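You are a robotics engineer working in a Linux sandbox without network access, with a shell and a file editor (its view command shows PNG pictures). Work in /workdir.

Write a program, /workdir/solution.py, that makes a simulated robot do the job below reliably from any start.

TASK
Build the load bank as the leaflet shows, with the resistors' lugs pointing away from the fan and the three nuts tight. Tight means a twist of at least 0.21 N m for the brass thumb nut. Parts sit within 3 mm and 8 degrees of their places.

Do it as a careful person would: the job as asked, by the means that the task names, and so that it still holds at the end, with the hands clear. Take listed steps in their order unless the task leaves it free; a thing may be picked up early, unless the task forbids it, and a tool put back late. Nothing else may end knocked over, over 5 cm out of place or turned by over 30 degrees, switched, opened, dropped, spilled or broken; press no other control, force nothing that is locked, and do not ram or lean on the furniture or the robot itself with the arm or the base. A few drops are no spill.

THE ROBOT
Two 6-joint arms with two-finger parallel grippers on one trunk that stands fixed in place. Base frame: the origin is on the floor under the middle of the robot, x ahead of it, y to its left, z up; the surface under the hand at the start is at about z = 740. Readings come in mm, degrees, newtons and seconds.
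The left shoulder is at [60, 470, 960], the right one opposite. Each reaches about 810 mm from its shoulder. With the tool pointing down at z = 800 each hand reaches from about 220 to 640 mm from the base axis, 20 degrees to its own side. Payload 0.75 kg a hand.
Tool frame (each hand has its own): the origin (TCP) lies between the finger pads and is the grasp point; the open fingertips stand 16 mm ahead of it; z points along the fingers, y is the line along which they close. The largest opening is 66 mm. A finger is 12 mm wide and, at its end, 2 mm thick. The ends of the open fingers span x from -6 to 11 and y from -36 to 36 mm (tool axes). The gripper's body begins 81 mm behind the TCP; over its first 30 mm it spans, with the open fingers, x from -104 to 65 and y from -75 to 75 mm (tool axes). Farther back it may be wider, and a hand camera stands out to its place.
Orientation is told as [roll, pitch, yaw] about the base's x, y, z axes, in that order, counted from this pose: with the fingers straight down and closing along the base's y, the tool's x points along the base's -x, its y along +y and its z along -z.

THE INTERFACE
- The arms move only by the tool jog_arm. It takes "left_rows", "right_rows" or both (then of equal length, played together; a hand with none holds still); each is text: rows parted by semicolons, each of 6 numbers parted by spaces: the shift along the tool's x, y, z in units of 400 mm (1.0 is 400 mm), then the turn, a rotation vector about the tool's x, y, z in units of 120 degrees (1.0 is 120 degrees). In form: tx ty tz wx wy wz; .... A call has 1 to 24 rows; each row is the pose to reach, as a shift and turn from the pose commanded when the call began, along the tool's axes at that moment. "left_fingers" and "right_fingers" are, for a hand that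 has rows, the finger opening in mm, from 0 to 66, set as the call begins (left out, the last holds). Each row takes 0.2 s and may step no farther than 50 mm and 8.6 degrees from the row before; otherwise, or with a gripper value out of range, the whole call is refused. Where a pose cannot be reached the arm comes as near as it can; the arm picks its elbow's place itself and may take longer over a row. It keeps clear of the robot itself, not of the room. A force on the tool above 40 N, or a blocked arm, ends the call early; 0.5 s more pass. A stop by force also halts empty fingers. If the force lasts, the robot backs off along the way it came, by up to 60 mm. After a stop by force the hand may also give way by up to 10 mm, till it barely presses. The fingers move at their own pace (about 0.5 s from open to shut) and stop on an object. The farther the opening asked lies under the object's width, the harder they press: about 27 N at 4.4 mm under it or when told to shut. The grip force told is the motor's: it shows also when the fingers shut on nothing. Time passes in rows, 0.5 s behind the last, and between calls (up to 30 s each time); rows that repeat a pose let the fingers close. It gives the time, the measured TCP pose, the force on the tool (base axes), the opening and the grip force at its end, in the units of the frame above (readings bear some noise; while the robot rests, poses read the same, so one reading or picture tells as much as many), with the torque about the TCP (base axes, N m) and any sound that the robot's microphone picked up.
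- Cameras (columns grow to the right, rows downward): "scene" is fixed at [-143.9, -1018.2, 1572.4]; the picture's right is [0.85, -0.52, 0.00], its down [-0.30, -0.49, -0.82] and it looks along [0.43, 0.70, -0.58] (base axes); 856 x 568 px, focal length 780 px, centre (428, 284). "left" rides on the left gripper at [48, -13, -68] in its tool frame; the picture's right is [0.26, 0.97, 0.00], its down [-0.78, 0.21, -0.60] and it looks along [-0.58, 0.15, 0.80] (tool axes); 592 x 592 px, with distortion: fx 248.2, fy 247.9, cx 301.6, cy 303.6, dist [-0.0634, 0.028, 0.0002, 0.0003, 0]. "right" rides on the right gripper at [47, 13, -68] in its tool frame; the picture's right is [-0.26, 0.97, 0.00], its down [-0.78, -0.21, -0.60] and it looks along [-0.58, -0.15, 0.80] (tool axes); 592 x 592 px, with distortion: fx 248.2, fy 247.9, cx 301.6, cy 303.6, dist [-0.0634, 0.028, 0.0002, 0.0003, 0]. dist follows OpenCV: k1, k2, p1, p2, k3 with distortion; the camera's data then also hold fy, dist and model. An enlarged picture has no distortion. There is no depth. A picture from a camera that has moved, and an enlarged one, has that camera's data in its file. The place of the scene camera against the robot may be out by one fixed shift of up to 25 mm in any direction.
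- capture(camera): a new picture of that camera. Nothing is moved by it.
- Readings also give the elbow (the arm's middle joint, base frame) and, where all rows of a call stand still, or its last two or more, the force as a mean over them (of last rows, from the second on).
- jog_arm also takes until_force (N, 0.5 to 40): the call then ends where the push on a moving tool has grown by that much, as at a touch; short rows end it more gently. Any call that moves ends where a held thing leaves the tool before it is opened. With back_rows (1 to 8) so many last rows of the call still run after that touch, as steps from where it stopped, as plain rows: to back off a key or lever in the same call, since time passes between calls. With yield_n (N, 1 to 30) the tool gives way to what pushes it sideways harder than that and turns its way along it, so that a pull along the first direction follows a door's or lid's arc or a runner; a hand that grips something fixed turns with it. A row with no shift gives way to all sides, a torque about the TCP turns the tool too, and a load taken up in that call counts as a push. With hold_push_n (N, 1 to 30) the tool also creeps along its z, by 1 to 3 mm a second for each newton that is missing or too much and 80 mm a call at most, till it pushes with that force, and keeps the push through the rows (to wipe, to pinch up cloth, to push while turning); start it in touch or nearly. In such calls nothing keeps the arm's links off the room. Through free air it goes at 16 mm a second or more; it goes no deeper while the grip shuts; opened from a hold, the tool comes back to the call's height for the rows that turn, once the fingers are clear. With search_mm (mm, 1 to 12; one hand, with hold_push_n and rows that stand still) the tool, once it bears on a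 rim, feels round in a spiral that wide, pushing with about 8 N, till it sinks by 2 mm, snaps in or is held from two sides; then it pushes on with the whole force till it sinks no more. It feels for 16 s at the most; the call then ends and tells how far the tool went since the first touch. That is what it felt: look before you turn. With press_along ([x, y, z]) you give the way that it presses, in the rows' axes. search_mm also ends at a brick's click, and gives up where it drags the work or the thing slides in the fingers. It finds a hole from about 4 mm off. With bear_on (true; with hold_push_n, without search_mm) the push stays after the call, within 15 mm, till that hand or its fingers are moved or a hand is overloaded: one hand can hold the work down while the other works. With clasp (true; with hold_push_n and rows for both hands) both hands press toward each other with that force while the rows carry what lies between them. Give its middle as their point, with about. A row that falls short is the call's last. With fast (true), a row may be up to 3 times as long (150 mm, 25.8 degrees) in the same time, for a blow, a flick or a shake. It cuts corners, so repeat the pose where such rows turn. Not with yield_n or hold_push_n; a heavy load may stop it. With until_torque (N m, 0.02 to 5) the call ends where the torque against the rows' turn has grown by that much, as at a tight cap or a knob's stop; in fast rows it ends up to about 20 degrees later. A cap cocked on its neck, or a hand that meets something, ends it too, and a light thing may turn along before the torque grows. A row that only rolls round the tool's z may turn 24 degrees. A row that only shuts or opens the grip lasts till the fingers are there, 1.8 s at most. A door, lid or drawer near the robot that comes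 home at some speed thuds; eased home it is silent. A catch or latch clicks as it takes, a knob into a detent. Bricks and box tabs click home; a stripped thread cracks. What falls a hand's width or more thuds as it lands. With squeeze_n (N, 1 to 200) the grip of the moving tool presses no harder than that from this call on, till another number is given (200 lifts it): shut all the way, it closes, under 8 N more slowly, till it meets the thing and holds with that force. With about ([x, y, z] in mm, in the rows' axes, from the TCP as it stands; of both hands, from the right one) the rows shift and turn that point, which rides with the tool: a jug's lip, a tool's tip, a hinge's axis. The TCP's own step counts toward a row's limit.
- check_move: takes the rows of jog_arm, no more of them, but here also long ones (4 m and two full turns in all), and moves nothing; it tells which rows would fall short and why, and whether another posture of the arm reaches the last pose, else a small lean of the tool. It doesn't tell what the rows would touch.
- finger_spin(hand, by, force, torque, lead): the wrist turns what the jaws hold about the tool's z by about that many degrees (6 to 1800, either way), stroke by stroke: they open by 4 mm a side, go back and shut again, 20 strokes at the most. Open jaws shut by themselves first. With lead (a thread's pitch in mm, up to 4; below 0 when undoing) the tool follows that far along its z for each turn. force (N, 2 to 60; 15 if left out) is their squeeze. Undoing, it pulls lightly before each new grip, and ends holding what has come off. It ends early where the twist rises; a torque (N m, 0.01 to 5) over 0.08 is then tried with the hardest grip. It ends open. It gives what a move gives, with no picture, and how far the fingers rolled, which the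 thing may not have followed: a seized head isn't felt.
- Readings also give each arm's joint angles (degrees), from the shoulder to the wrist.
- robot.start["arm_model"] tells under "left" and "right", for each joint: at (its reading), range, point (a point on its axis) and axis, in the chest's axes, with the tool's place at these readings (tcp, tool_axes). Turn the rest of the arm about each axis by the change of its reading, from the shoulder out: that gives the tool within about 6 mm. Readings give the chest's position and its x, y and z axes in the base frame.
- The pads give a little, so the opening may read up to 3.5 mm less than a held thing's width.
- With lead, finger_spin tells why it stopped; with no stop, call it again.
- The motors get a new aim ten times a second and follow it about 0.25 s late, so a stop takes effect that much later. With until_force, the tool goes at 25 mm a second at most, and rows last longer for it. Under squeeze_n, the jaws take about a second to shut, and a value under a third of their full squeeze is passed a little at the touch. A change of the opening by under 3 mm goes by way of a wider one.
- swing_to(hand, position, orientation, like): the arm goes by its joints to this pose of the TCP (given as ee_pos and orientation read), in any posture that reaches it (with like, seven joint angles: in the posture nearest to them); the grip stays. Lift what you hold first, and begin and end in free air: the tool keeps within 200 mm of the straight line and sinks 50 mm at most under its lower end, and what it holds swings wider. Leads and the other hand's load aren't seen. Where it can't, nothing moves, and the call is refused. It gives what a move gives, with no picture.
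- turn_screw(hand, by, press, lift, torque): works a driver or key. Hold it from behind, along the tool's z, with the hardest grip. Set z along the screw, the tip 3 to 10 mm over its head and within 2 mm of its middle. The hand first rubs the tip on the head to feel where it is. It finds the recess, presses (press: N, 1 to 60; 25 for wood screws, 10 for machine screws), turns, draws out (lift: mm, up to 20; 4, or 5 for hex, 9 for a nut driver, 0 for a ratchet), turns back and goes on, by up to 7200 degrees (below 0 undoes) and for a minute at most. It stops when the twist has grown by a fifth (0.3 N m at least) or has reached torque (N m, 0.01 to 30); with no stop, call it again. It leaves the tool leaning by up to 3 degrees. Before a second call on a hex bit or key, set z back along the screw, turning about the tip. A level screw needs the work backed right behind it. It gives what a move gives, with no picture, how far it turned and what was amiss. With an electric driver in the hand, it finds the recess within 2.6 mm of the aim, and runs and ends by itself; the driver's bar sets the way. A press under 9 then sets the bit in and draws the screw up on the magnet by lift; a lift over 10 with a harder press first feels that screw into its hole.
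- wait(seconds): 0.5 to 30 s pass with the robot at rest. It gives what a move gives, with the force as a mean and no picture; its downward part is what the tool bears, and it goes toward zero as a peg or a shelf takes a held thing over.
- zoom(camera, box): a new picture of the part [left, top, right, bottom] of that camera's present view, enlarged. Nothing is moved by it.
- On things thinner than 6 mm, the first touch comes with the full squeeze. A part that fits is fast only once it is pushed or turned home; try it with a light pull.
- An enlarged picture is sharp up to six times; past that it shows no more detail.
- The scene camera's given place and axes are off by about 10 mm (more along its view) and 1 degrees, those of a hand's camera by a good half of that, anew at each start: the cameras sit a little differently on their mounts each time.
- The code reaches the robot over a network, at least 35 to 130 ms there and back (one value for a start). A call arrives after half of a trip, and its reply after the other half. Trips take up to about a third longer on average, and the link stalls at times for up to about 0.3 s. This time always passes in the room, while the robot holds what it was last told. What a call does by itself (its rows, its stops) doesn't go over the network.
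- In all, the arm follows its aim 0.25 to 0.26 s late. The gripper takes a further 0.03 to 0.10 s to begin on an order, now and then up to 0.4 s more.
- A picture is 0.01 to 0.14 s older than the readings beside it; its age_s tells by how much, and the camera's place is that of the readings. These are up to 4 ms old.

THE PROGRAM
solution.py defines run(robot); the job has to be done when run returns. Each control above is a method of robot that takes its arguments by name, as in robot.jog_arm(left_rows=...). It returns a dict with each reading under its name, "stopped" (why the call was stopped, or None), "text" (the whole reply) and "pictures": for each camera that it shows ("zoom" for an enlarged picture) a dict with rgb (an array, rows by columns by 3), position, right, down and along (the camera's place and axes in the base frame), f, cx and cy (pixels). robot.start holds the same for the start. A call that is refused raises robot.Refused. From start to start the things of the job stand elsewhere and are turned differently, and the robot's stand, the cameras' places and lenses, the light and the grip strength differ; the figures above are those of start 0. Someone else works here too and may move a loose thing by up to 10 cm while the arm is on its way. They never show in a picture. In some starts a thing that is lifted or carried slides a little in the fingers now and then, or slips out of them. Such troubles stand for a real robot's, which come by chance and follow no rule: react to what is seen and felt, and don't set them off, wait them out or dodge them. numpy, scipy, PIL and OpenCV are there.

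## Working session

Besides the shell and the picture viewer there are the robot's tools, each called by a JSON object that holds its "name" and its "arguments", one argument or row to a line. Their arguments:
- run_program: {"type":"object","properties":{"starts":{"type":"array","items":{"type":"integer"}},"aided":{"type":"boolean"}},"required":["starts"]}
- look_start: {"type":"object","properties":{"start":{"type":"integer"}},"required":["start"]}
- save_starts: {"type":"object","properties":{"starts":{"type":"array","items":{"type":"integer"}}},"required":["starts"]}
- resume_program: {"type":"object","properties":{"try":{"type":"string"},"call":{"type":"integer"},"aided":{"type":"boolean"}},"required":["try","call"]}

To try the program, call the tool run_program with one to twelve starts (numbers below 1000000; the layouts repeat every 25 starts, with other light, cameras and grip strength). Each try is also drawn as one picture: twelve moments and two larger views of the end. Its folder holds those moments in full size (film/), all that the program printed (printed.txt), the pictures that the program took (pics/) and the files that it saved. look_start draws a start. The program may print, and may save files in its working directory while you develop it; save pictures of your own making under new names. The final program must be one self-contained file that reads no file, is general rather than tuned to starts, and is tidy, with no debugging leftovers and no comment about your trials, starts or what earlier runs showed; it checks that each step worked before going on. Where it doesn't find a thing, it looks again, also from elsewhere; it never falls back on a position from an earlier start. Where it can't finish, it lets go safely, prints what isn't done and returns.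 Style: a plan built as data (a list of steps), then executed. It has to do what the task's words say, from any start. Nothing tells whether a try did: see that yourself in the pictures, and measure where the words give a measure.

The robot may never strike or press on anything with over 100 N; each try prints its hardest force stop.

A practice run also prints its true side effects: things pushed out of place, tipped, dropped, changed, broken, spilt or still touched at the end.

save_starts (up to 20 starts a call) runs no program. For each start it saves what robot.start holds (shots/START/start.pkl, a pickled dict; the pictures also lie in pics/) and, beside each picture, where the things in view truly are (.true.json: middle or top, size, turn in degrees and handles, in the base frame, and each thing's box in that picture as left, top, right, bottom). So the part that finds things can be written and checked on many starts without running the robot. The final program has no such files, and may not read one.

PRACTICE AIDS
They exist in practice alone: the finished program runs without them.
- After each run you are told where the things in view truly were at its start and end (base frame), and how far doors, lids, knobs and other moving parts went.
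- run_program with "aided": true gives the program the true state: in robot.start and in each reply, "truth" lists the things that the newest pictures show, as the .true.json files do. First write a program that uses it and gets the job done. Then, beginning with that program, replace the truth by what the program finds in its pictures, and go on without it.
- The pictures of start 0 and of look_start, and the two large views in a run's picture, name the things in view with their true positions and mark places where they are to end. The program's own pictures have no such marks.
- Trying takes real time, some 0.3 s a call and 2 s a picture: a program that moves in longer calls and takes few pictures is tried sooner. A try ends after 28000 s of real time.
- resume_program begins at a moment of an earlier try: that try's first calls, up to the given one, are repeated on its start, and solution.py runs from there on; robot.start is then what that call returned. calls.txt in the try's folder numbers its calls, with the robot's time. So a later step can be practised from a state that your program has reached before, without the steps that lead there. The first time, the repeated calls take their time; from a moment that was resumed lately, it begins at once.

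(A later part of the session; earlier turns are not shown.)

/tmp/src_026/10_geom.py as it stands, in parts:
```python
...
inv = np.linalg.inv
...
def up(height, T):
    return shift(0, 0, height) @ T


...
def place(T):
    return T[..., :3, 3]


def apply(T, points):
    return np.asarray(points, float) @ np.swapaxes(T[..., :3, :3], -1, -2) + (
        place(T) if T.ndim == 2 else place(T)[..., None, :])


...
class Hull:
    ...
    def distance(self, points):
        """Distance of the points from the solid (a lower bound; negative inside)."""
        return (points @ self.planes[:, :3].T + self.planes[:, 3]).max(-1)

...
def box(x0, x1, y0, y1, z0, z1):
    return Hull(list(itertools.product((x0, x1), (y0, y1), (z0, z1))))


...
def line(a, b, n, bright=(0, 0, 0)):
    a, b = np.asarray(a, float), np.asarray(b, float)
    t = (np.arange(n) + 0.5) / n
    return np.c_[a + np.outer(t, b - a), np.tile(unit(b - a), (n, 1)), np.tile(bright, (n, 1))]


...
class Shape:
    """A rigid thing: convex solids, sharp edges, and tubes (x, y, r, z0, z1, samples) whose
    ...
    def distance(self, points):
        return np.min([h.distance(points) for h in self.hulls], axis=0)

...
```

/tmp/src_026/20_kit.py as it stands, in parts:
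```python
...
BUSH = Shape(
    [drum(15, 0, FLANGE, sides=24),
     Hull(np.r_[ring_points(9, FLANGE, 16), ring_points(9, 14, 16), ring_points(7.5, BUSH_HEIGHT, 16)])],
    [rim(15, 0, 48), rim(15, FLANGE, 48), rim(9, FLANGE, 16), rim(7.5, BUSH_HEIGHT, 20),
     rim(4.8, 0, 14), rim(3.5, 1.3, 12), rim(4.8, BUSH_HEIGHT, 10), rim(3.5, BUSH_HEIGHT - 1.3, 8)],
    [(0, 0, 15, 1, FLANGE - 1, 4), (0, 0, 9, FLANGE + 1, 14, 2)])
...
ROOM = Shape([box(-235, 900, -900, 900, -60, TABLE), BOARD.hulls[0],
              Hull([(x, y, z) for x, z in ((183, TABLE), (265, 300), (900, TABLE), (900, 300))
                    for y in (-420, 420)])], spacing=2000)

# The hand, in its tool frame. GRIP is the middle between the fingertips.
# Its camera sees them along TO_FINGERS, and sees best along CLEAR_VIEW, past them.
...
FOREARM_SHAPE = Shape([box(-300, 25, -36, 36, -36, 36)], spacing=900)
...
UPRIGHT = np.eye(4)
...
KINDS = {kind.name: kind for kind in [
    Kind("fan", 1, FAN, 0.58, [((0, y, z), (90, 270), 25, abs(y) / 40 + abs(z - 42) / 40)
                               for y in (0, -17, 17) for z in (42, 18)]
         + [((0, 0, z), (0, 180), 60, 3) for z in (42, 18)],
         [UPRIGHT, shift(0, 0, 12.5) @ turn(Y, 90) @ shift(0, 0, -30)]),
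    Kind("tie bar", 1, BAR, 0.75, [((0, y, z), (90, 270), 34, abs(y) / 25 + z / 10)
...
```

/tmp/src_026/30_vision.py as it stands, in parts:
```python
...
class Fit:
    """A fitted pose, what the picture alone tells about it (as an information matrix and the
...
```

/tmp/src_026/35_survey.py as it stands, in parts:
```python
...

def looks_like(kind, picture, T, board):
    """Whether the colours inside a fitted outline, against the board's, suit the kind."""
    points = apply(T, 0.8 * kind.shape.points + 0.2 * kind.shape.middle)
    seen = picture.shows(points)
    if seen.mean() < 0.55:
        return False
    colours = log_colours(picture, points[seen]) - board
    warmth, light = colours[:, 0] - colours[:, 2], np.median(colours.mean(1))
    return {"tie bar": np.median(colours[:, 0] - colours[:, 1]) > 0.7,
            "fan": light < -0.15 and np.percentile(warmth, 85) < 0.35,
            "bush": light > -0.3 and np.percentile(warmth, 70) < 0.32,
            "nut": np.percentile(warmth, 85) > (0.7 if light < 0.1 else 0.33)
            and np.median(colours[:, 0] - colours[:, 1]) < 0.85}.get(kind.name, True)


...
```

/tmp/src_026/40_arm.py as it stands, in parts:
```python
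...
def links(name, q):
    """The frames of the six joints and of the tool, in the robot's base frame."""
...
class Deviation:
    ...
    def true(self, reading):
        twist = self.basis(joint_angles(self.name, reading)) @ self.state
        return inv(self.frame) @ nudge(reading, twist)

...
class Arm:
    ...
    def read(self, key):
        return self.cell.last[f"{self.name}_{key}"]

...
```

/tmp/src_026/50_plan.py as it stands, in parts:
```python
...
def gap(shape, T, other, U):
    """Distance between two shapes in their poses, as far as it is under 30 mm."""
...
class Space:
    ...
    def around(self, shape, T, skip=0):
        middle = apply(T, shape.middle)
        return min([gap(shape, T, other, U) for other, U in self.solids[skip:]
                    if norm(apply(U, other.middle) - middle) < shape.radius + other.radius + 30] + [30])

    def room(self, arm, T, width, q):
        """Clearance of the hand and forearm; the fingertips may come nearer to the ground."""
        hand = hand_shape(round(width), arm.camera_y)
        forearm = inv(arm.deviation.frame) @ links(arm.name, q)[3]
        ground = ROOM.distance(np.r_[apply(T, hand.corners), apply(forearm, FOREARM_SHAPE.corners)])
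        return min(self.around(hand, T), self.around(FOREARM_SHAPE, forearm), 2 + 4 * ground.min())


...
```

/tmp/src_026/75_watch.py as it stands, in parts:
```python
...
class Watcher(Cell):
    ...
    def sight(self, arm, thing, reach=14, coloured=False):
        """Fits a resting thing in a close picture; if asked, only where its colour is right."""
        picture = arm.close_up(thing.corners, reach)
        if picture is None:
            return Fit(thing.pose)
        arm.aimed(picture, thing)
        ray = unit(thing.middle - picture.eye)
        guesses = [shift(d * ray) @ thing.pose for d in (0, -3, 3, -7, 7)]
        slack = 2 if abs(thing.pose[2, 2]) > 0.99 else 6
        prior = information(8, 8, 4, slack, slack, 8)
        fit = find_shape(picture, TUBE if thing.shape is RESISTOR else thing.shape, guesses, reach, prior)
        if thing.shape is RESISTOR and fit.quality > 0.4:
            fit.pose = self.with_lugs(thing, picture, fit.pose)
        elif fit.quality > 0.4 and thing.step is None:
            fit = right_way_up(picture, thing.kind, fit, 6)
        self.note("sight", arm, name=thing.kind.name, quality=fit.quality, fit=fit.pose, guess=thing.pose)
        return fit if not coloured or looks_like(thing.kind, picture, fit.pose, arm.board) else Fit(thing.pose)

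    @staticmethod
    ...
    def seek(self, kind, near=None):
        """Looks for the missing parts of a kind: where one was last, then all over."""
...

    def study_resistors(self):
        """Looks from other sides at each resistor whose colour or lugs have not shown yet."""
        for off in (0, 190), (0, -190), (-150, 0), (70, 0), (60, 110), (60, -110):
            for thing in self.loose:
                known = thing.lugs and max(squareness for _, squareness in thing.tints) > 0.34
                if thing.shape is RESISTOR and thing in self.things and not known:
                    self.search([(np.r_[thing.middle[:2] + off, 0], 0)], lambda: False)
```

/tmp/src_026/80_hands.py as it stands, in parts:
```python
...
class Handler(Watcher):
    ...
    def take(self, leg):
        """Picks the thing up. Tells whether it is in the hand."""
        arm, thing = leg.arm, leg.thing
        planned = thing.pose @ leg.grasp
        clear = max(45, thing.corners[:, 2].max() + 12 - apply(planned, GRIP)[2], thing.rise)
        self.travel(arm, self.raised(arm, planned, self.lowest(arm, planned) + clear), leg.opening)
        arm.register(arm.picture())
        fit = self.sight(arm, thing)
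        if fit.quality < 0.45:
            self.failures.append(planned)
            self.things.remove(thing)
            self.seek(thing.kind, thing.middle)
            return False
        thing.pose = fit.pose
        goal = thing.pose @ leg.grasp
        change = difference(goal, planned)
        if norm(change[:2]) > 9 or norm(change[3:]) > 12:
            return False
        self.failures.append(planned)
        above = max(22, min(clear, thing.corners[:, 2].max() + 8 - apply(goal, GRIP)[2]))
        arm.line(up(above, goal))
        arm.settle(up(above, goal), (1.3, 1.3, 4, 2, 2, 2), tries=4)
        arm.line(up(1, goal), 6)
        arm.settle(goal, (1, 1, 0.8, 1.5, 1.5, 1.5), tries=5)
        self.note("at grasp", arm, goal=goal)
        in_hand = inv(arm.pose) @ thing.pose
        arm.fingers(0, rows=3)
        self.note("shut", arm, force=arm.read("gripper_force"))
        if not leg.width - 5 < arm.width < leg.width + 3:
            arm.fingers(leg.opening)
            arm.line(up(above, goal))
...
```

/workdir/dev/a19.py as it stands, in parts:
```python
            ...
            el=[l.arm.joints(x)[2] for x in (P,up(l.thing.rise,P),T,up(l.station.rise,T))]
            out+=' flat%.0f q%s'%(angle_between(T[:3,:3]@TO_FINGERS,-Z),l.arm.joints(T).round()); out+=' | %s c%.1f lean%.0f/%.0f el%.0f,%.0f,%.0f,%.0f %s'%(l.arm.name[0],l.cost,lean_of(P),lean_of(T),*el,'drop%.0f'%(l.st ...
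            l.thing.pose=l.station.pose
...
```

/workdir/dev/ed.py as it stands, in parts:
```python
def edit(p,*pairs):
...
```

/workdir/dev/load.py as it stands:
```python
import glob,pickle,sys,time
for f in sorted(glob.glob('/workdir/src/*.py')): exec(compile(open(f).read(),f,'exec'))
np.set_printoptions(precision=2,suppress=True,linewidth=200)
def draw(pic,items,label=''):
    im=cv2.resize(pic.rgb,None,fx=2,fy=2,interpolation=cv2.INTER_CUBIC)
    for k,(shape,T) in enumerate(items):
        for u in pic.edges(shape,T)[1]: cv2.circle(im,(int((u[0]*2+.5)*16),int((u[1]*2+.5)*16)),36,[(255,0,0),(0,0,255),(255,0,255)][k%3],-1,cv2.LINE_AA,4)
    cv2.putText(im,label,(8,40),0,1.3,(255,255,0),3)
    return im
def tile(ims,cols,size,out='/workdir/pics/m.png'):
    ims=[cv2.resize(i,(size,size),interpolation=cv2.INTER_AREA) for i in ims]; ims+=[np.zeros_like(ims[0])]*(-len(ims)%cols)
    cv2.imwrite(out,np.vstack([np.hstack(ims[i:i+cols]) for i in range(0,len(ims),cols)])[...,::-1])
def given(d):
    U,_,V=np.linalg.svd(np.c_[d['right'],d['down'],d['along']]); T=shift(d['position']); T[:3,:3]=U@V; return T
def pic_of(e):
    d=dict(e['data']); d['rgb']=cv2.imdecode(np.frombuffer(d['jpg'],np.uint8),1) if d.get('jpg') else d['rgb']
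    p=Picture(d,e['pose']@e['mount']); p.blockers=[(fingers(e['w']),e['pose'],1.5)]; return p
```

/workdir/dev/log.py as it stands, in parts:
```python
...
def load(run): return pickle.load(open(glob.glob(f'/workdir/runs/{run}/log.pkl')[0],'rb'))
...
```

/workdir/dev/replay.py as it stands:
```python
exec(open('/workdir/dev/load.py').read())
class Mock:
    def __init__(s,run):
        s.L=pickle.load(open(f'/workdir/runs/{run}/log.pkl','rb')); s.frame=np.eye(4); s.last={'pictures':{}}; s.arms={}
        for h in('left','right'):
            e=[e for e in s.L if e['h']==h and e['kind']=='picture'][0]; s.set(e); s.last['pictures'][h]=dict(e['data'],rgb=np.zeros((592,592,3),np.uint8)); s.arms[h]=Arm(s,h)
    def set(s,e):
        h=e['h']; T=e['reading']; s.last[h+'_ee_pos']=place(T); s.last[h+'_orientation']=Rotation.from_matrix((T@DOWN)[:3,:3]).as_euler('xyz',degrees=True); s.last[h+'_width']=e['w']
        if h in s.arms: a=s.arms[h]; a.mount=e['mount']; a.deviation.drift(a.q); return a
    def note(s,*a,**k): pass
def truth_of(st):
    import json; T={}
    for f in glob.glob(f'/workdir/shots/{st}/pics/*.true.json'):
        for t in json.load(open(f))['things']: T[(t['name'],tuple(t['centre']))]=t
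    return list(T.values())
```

```bash
cd /workdir && python3 dev/log.py 026_start24 "leg,spot,shut,hold,event,inspect,led in" 70 246 | cut -c1-140 | head -50; python3 - <<'EOF'
import json
for t in json.load(open('/workdir/start0/pics/000_scene.true.json'))['things'] if __import__('os').path.exists('/workdir/start0/pics/000_scene.true.json') else json.load(open(sorted(__import__('glob').glob('/workdir/shots/0/pics/*scene.true.json'))[0]))['things']:
    if 'fan' in t['name'] or 'base' in t['name']: print(t)
EOF
ls pics | head -50
```

```text
## 
79 74 r spot [  43.5 -347.5] resistor [  31. -333.    0.] tilt 0
87 77 r spot [-201.5 -457.5]
89 77 r spot [-211.5 -422.5]
## fan in its pocket
93 77 r leg fan c0.5 [ -52. -291.    0.][15. 15.] seat
110 99 r shut w24.0 f20.7
111 102 - event what=stopped in row 3 (right hand): the held thing left the tool; the commanded pose is now the measured one|
130 123 r spot [ -81.5 -295. ]
132 123 r spot [ -84. -250.]
134 123 r spot [ -54.  -262.5]
136 123 r spot [-101.5 -275. ]
138 123 r spot [ -89. -315.]
140 123 r spot [ -89.  -227.5]
142 123 r spot [ -59.  -287.5]
144 123 r spot [-166.5   35. ]
150 138 r spot [ -84. -275.]
152 138 r spot [ -86.5 -242.5]
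154 138 r spot [ -56.5 -257.5]
156 138 r spot [-111.5 -270. ]
158 138 r spot [ -79. -300.]
164 146 r spot [ -79.  -257.5] fan [-103. -288.   14.] tilt 90
165 146 r leg bush c0.4 [-125. -241.   17.][7. 8.][  45. -235.   17.]
180 163 r shut w28.8 f21.0
183 165 r hold q0.94 -0.4 -0.0 0.3 -0.1 0.1 -0.1
189 173 r hold q0.97 0.1 0.0 0.0 0.1 -0.1 0.0
197 182 r leg fan c8.8 [-103. -288.   14.][37. 52.][-150.  125.    0.]
211 194 r shut w59.1 f21.2
214 196 r hold q0.99 -0.0 -0.3 0.4 0.3 -0.5 -0.2
220 205 r hold q0.98 -1.1 0.2 2.1 -0.2 -1.9 0.1
226 212 r leg fan c0.5 [-151.  125.    0.][15. 15.] seat
241 225 r shut w24.4 f20.8
244 227 r hold q0.95 0.0 -0.8 0.1 0.9 0.1 -0.2
250 235 r hold q0.83 -0.1 0.1 -0.1 -0.0 -0.0 0.0
258 239 r hold q0.86 0.0 0.0 0.0 -0.0 0.0 0.0
262 240 r hold q0.85 -0.0 0.0 -0.0 -0.0 -0.0 -0.0
263 240 r led in beside=1.02 depth=7.45 turned=0.32
267 243 r hold q0.86 0.1 0.2 -0.1 -0.2 0.1 0.0
{'name': 'cooling fan', 'centre': [540.0, -499.0, 778.0], 'size': [60.0, 25.0, 60.0], 'yaw': 136.0, 'tilt': 0, 'foot_top_z': [748.0, 808.0], 'box': [627, 385, 677, 434]}
{'name': 'load bank base', 'centre': [520.0, -190.0, 818.0], 'size': [210.0, 130.0, 140.0], 'yaw': -90.0, 'tilt': 0, 'foot_top_z': [748.0, 888.0], 'box': [445, 236, 580, 359]}
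m.png
m1.png
m2.png
```

View /workdir/runs/026_start24/film.png

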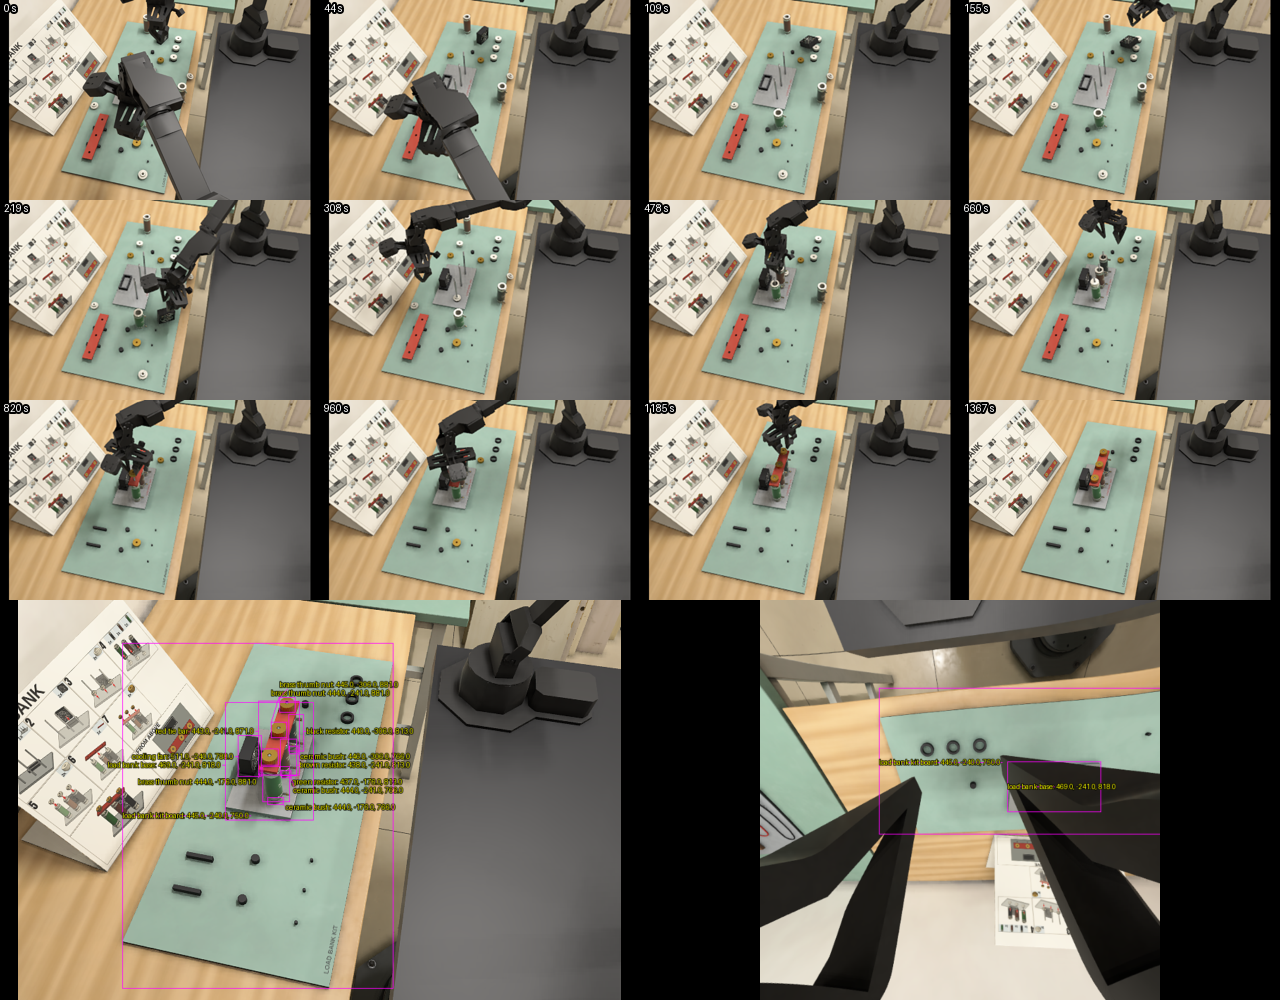

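```bash
cd /workdir && cat > dev/f8.py <<'EOF'
exec(open('/workdir/dev/log.py').read().split("if __name__")[0])
ims=[]
for a in sys.argv[1:]:
    run,i=a.split(':'); L=load(run); i=int(i); j=max(k for k in range(i+1) if L[k]['kind']=='picture'); p=pic_of(L[j])
    im=np.clip(255*(p.rgb/255.)**0.6,0,255).astype(np.uint8); ims.append(im)
tile(ims,3,592)
EOF
python3 dev/log.py 026_start24 sight 70 246 | cut -c1-50 | tr '\n' ';'; python3 dev/f8.py 026_start24:164 026_start24:205 026_start24:214 026_start24:235 026_start24:104 026_start24:220
```

```text
## ;81 74 r sight q0.77 0.0 0.4 0.4 0.1 -0.2 0.0;91 77 r sight q0.76 -0.6 0.8 0.9 0.3 -0.1 0.4;## fan in its pocket;103 91 r sight q0.94 -0.3 0.3 0.0 -0.2 -0.2 -0.0;175 157 r sight q0.91 -0.1 2.2 2.7 -0.1 0.1 -0.0;207 188 r sight q0.98 -1.7 -0.2 4.1 4.8 8.2 1.0;236 219 r sight q0.98 -1.0 -0.1 1.6 0.2 0.2 0.2;
```

View /workdir/pics/m.png

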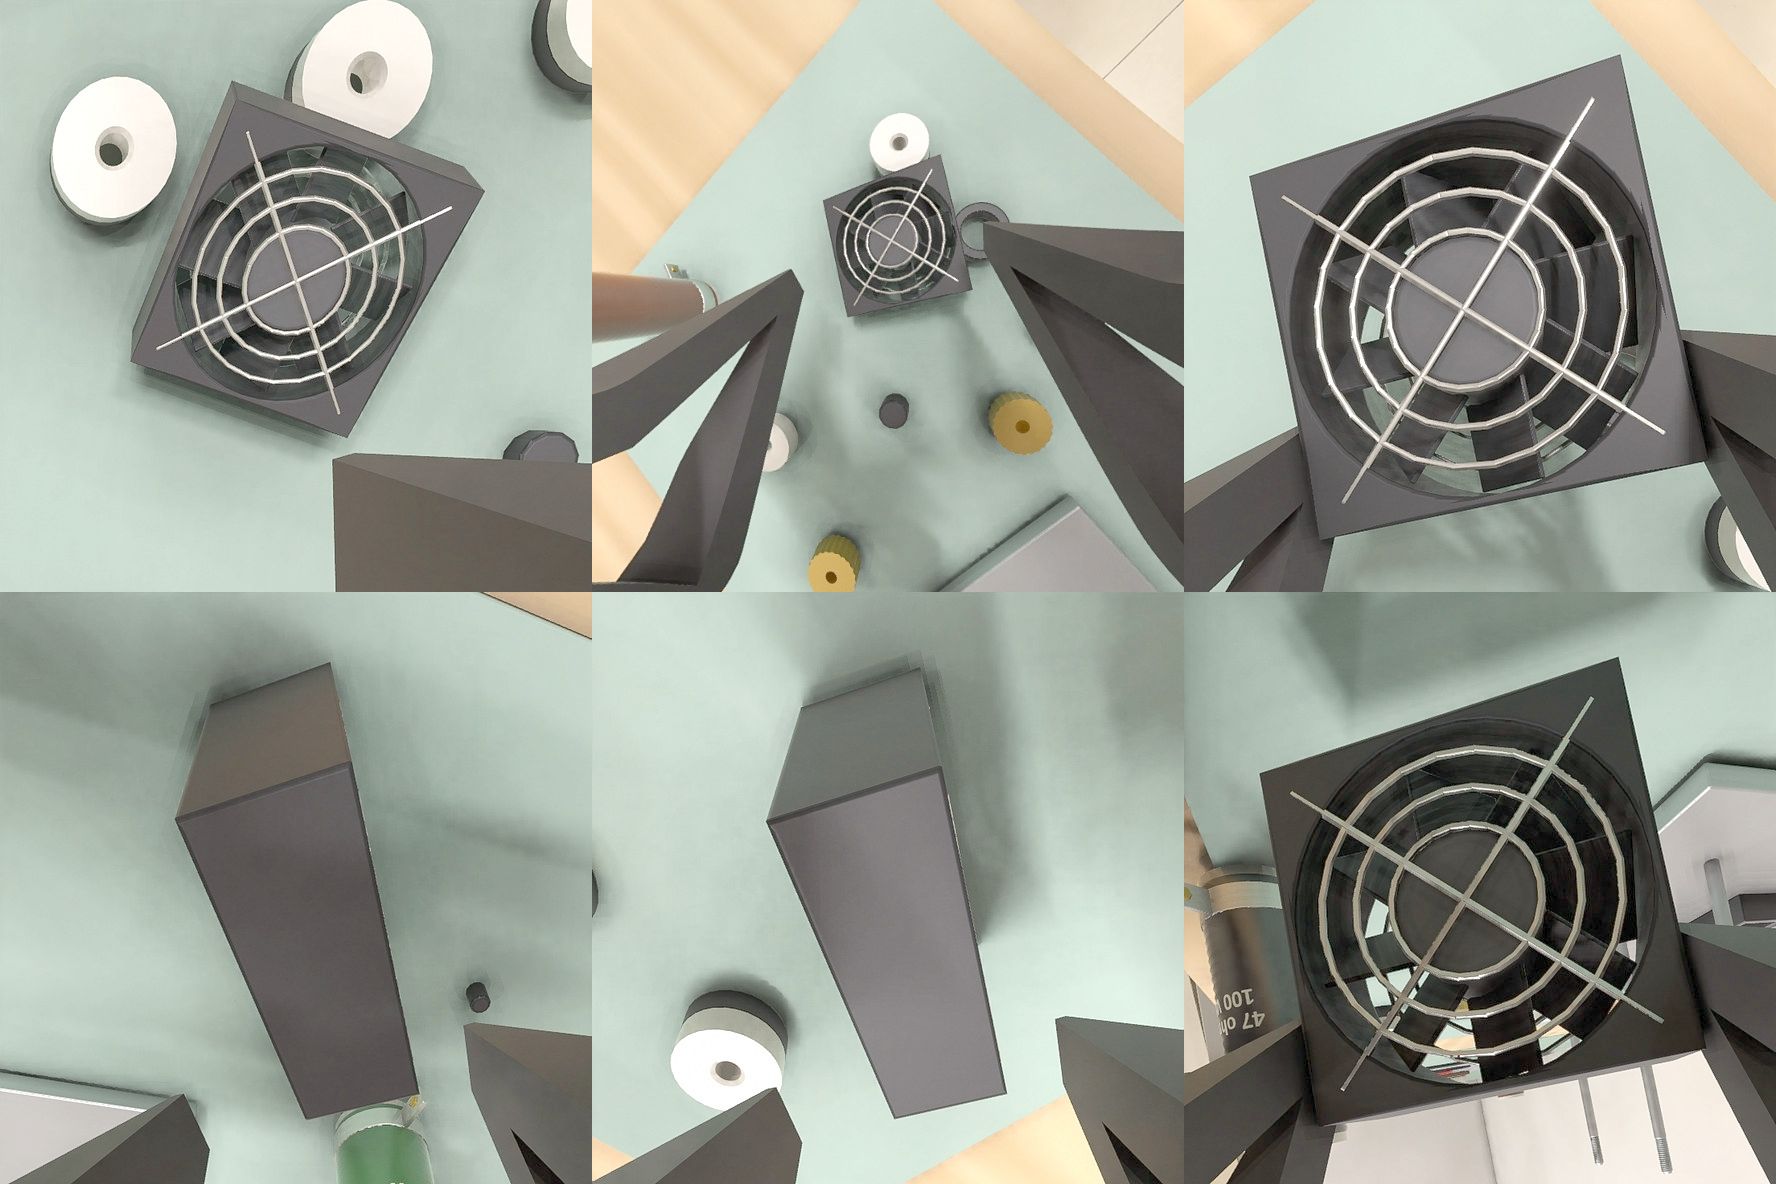

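```bash
cd /workdir && cat > /tmp/e5.py <<'EOF'
exec(open('/workdir/dev/ed.py').read())
edit('35_survey.py',
 ('''def looks_like(kind, picture, T, board):
    """Whether the colours inside a fitted outline, against the board's, suit the kind."""
''','''def looks_like(kind, picture, T, board, known=False):
    """Whether the colours inside a fitted outline, against the board's, suit the kind. A nut
    that is known already may also look white, as it does where it mirrors a lamp."""
'''),
 ('''    return {"tie bar": np.median''','''    if known and kind.name == "nut" and light > 0.1:
        return True
    return {"tie bar": np.median'''))
edit('75_watch.py',
 ('''        return fit if not coloured or looks_like(thing.kind, picture, fit.pose, arm.board) else Fit(thing.pose)
''','''        if thing.shape is BUSH and looks_like(KINDS["nut"], picture, fit.pose, arm.board):
            return Fit(thing.pose)
        return fit if not coloured or looks_like(thing.kind, picture, fit.pose, arm.board, True) else Fit(thing.pose)
'''))
edit('80_hands.py',
 ('''        if fit.quality < 0.45:
            self.failures.append(planned)
            self.things.remove(thing)
            self.seek(thing.kind, thing.middle)
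            return False
''','''        if fit.quality < 0.45:
            self.failures.append(planned)
            return self.lose(thing)
'''),
 ('''            arm.line(up(above, goal))
            return False
        self.failures.pop()''','''            arm.line(up(above, goal))
            return self.lose(thing)
        self.failures.pop()'''))
edit('75_watch.py',
 ('''    def study_resistors(self):''','''    def lose(self, thing):
        """Takes a thing that is not where it was out of the map, and looks for it anew."""
        self.things.remove(thing)
        self.seek(thing.kind, thing.middle)

    def study_resistors(self):'''))
edit('20_kit.py',
 ('''# The hand, in its tool frame.''','''# The platform that the arms stand on, in the robot's frame.
PLATFORM = Shape([box(100, 192, -620, 620, 745, 825)], spacing=24)

# The hand, in its tool frame.'''))
edit('50_plan.py',
 ('''        forearm = inv(arm.deviation.frame) @ links(arm.name, q)[3]
        ground = ROOM.distance(np.r_[apply(T, hand.corners), apply(forearm, FOREARM_SHAPE.corners)])
        return min(self.around(hand, T), self.around(FOREARM_SHAPE, forearm), 2 + 4 * ground.min())
''','''        frames = links(arm.name, q)
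        forearm = inv(arm.deviation.frame) @ frames[3]
        ground = ROOM.distance(np.r_[apply(T, hand.corners), apply(forearm, FOREARM_SHAPE.corners)])
        own = gap(hand, frames[-1], PLATFORM, UPRIGHT) - 8 if place(frames[-1])[0] < 470 else 30
        return min(self.around(hand, T), self.around(FOREARM_SHAPE, forearm), 2 + 4 * ground.min(), own)
'''))
EOF
python3 /tmp/e5.py && ./build.sh dev/logs.py && cat dev/truthmap.py
```

```text
2548 solution.py

def things_from(truth):
    B=np.array([t for t in truth if 'bank base' in t['name']][0]['centre'])-(0,0,70); out=[]
    for t in truth:
        k=[k for k in KINDS if k in t['name']]
        if not k: continue
        k=KINDS[k[0]]; tilt=t.get('tilt') or 0; mid=np.array([0,0,k.shape.middle[2]]); yaw=t['yaw']-90
        R=turn(X,180) if tilt>150 else turn(Y,-tilt) if tilt>5 else turn(Z,yaw)
        T=shift(np.array(t['centre'])-B)@R@shift(-mid); low=apply(T,k.shape.corners)[:,2].min()
        if tilt<5: T=shift(0,0,min((0,-8,12,10,20,120,126),key=lambda z:abs(z-low))-low)@T
        out.append(Thing(k,T))
    return B,out
```

{"name": "save_starts", "arguments": {
  "starts": [13,14,15,16,17,18,19,20,21,22,23,24]
}}

```text
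shots/13: start.pkl, pics/000_scene.true.json, pics/000_right.true.json, pics/000_left.true.json
shots/14: start.pkl, pics/000_scene.true.json, pics/000_right.true.json, pics/000_left.true.json
shots/15: start.pkl, pics/000_scene.true.json, pics/000_right.true.json, pics/000_left.true.json
shots/16: start.pkl, pics/000_scene.true.json, pics/000_right.true.json, pics/000_left.true.json
shots/17: start.pkl, pics/000_scene.true.json, pics/000_right.true.json, pics/000_left.true.json
shots/18: start.pkl, pics/000_scene.true.json, pics/000_right.true.json, pics/000_left.true.json
shots/19: start.pkl, pics/000_scene.true.json, pics/000_right.true.json, pics/000_left.true.json
shots/20: start.pkl, pics/000_scene.true.json, pics/000_right.true.json, pics/000_left.true.json
shots/21: start.pkl, pics/000_scene.true.json, pics/000_right.true.json, pics/000_left.true.json
shots/22: start.pkl, pics/000_scene.true.json, pics/000_right.true.json, pics/000_left.true.json
shots/23: start.pkl, pics/000_scene.true.json, pics/000_right.true.json, pics/000_left.true.json
shots/24: start.pkl, pics/000_scene.true.json, pics/000_right.true.json, pics/000_left.true.json
```

```bash
cd /workdir && sed -i "s/; out+=' | %s c%.1f lean/; out+=' | %s c%.1f lean/; s/out+=' flat%.0f q%s'%(angle_between(T\[:3,:3\]@TO_FINGERS,-Z),l.arm.joints(T).round()); //" dev/a19.py && (timeout 560 python3 dev/a19.py 23 > /tmp/p23.txt 2>&1 &) ; timeout 560 python3 dev/a19.py 17 24 18 | cut -c1-170; cat /tmp/p23.txt | cut -c1-220
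```

```text
start 17 [ 470. -240.  748.] 14
  fan in its pocket       0.5s  | r c0.6 lean15/15 el55,52,67,65 drop0
  lower bush on the left  2.1s  | r c0.7 lean9/30 el119,118,68,61 drop14
  lower bush on the midd  1.5s  | r c1.9 lean38/38 el54,55,116,111 drop14
  lower bush on the righ  1.1s  | r c2.2 lean30/30 el59,59,84,78 drop14
  green resistor on the   0.6s  | r c0.0 lean0/0 el120,117,82,67 drop0
  brown resistor on the   0.2s  | r c0.0 lean0/0 el62,59,93,78 drop0
  black resistor on the   0.0s  | r c0.7 lean30/30 el55,55,84,76 drop0
  upper bush on the left  7.1s  | r c0.8 lean0/0 el134,133,80,75 drop0
  upper bush on the midd  4.7s  | r c0.8 lean0/0 el135,134,92,87 drop0
  upper bush on the righ  2.2s  | r c0.8 lean0/0 el134,132,99,95 drop0
  tie bar over the rods   1.1s  | r c4.2 lean30/30 el43,43,59,55 drop0
  nut tight on the left   0.2s  | r c0.2 lean0/0 el77,76,77,75 drop8
  nut tight on the middl  0.1s  | r c0.2 lean0/0 el145,144,89,87 drop8
  nut tight on the right  0.0s  | r c0.5 lean23/23 el63,62,118,116 drop8
start 24 [ 470. -240.  748.] 14
  fan in its pocket       0.2s  | r c0.5 lean15/15 el113,111,67,65 drop0
  lower bush on the left  2.4s  | r c1.1 lean10/30 el138,137,94,88 drop14
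  lower bush on the midd  2.0s  | r c1.3 lean30/30 el65,64,118,112 drop14
  lower bush on the righ  0.7s  | r c1.0 lean30/30 el64,64,84,78 drop14
  green resistor on the   0.5s  | r c0.0 lean0/0 el69,66,83,68 drop0
  brown resistor on the   0.3s  | r c0.0 lean0/0 el92,90,93,79 drop0
  black resistor on the   0.2s  | r c0.0 lean0/0 el122,119,101,87 drop0
  upper bush on the left  7.6s  | r c0.8 lean0/0 el134,133,80,75 drop0
  upper bush on the midd  5.0s  | r c0.8 lean0/0 el135,134,92,87 drop0
  upper bush on the righ  2.3s  | r c0.8 lean0/0 el134,132,99,95 drop0
  tie bar over the rods   0.6s  | r c4.2 lean30/30 el43,43,59,55 drop0
  nut tight on the left   0.1s  | r c0.2 lean0/0 el121,120,77,75 drop8
  nut tight on the middl  0.1s  | r c0.2 lean0/0 el86,85,88,86 drop8
  nut tight on the right  0.0s  | r c0.3 lean8/8 el58,56,89,87 drop8
start 18 [520.  10. 748.] 14
  fan in its pocket       0.2s  | r c4.1 lean52/52 el88,88,45,45 drop0
  lower bush on the left  2.0s  | l c1.0 lean30/30 el57,56,86,80 drop14
  lower bush on the midd  1.5s  | l c1.6 lean38/38 el78,78,70,65 drop14
  lower bush on the righ  0.7s  | l c2.6 lean45/45 el107,108,63,60 drop14
  green resistor on the   0.2s  | l c0.4 lean23/23 el68,65,73,58 drop0
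  brown resistor on the   0.1s  | l c1.1 lean30/30 el67,64,63,46 drop0
  black resistor on the   0.1s  | r c0.5 lean22/22 el100,98,68,51 drop0
  upper bush on the left  1.9s  | r c2.7 lean45/45 el68,69,57,53 drop0
  upper bush on the midd  1.7s  | r c1.7 lean30/30 el75,75,61,56 drop0
  upper bush on the righ  1.5s  | r c1.4 lean23/23 el81,81,66,61 drop0
  tie bar over the rods   0.1s  | l c1.6 lean30/30 el63,63,53,49 drop0
  nut tight on the left   0.3s  | l c0.7 lean20/30 el102,102,78,76 drop8
  nut tight on the middl  0.0s  | r c0.8 lean30/30 el68,67,58,56 drop8
  nut tight on the right  0.1s  | r c0.6 lean22/22 el94,93,64,62 drop8
start 23 [570. -40. 748.] 14
  fan in its pocket       1.5s  NONE
  lower bush on the left  0.7s  | l c0.9 lean13/30 el76,75,60,51 drop14
  lower bush on the midd  0.8s  | r c1.7 lean38/38 el59,59,67,61 drop14
  lower bush on the righ  1.2s  | l c3.5 lean0/0 el126,125,62,61 [-135.  110.] | r c1.0 lean30/30 el60,59,79,73 drop14
  green resistor on the   0.9s  | r c1.8 lean45/45 el91,90,62,51 drop0
  brown resistor on the   0.7s  | r c4.3 lean45/45 el32,29,79,70 drop0
  black resistor on the   0.5s  | l c5.6 lean45/45 el45,43,63,62 [-135.  -40.] | r c0.7 lean22/22 el61,58,67,51 drop0
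  upper bush on the left  1.9s  | r c2.6 lean45/45 el58,59,62,58 drop0
  upper bush on the midd  1.4s  | r c1.7 lean30/30 el67,67,61,56 drop0
  upper bush on the righ  1.1s  | r c1.4 lean23/23 el94,93,66,61 drop0
  tie bar over the rods   0.7s  | l c9.3 lean38/38 el38,38,39,33 drop0
  nut tight on the left   0.2s  | l c1.0 lean30/30 el82,82,53,51 drop8
  nut tight on the middl  0.1s  | r c0.9 lean30/30 el62,62,58,56 drop8
  nut tight on the right  0.4s  | l c3.2 lean15/15 el64,63,64,63 [-150.   35.] | r c0.5 lean23/22 el77,76,64,61 drop8
```

```bash
cd /workdir && cp -r src /tmp/src_027pre && grep -n "KIT\b\|BOARD\|PEGS\|ROOM\|178" src/*.py | grep -v "^src/20_kit" | cut -c1-170; sed -n 1,94p src/10_geom.py
```

```text
src/35_survey.py:46:        edge = BOARD.hulls[0].distance(local + (0, 0, -4))
src/35_survey.py:59:    for hull in [BOARD.hulls[0], BASE.hulls[0], *PEGS.hulls[-2:]]:
src/35_survey.py:88:    for hull in BOARD.hulls[0], BASE.hulls[0]:
src/35_survey.py:109:        plate, board = (self.shadow(hull.corners) for hull in (BASE.hulls[0], BOARD.hulls[0]))
src/35_survey.py:110:        pegs = self.shadow(PEGS, UPRIGHT, 1)
src/35_survey.py:123:        leaflet = self.grid[..., 0] > 178
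src/35_survey.py:142:        seen = top & self.seen & (self.grid[..., 0] < 178)
src/40_arm.py:390:    def register(self, picture, shape=KIT, rough=False):
src/50_plan.py:22:        self.solids = [(BASE, UPRIGHT), (PEGS, UPRIGHT)] + [
src/50_plan.py:35:        ground = ROOM.distance(np.r_[apply(T, hand.corners), apply(forearm, FOREARM_SHAPE.corners)])
src/50_plan.py:173:            if room > 10 and corners[:, 0].min() > BOARD_X[0] - 15:
src/70_cell.py:53:                        arm.board = board_colour(picture, plan_grid(BOARD_X, BOARD_Y, 0, 5))
src/75_watch.py:63:        board = board_colour(picture, plan_grid(BOARD_X, BOARD_Y, 0, 4))
import functools
import itertools

import cv2
import numpy as np
from scipy.spatial import ConvexHull
from scipy.spatial.transform import Rotation

# ======================================================================================
# Geometry. Millimetres and degrees; a pose is a 4 x 4 matrix, and most helpers also take
# stacks of them.
# ======================================================================================

X, Y, Z = np.eye(3)
inv = np.linalg.inv
norm = np.linalg.norm


def dot(a, b):
    return np.einsum("...i,...i", a, b)


def unit(v):
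    v = np.asarray(v, float)
    return v / np.maximum(norm(v, axis=-1, keepdims=True), 1e-12)


def shift(*p):
    """Pure translation, by three numbers or by (a stack of) vectors."""
    p = np.asarray(p[0] if len(p) == 1 else p, float)
    T = np.tile(np.eye(4), p.shape[:-1] + (1, 1))
    T[..., :3, 3] = p
    return T


def turn(axis, angle=1.0):
    """Pure rotation by the rotation vector axis * angle."""
    v = np.radians(np.asarray(angle, float)[..., None] * axis)
    T = np.tile(np.eye(4), v.shape[:-1] + (1, 1))
    T[..., :3, :3] = Rotation.from_rotvec(v.reshape(-1, 3)).as_matrix().reshape(v.shape + (3,))
    return T


def up(height, T):
    return shift(0, 0, height) @ T


def about(point, R):
    """The rotation R, made about a point."""
    return shift(point) @ R @ shift(-point)


def rotvec(T):
    return np.degrees(Rotation.from_matrix(T[..., :3, :3]).as_rotvec())


def place(T):
    return T[..., :3, 3]


def apply(T, points):
    return np.asarray(points, float) @ np.swapaxes(T[..., :3, :3], -1, -2) + (
        place(T) if T.ndim == 2 else place(T)[..., None, :])


def nudge(T, twist):
    """T shifted by twist[:3] and turned about its own origin by twist[3:], in outer axes."""
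    twist = np.asarray(twist, float)
    out = turn(twist[..., 3:]) @ T
    out[..., :3, 3] = place(T) + twist[..., :3]
    return out


def difference(A, B):
    """The twist that nudges B onto A."""
    return np.r_[place(A) - place(B), rotvec(A @ inv(B))]


def between(A, B, fractions):
    """Poses on the straight way from A to B."""
    return nudge(A, np.outer(fractions, difference(B, A)))


def carried(lever):
    """Takes a twist about a point to the same motion, told about that point plus the lever."""
    M = np.tile(np.eye(6), np.shape(lever)[:-1] + (1, 1))
    M[..., :3, 3:] = np.radians(np.cross(lever[..., None, :], np.eye(3)))
    return M


def both(R):
    """The rotation of a twist."""
    M = np.zeros(R.shape[:-2] + (6, 6))
    M[..., :3, :3] = M[..., 3:, 3:] = R[..., :3, :3]
```

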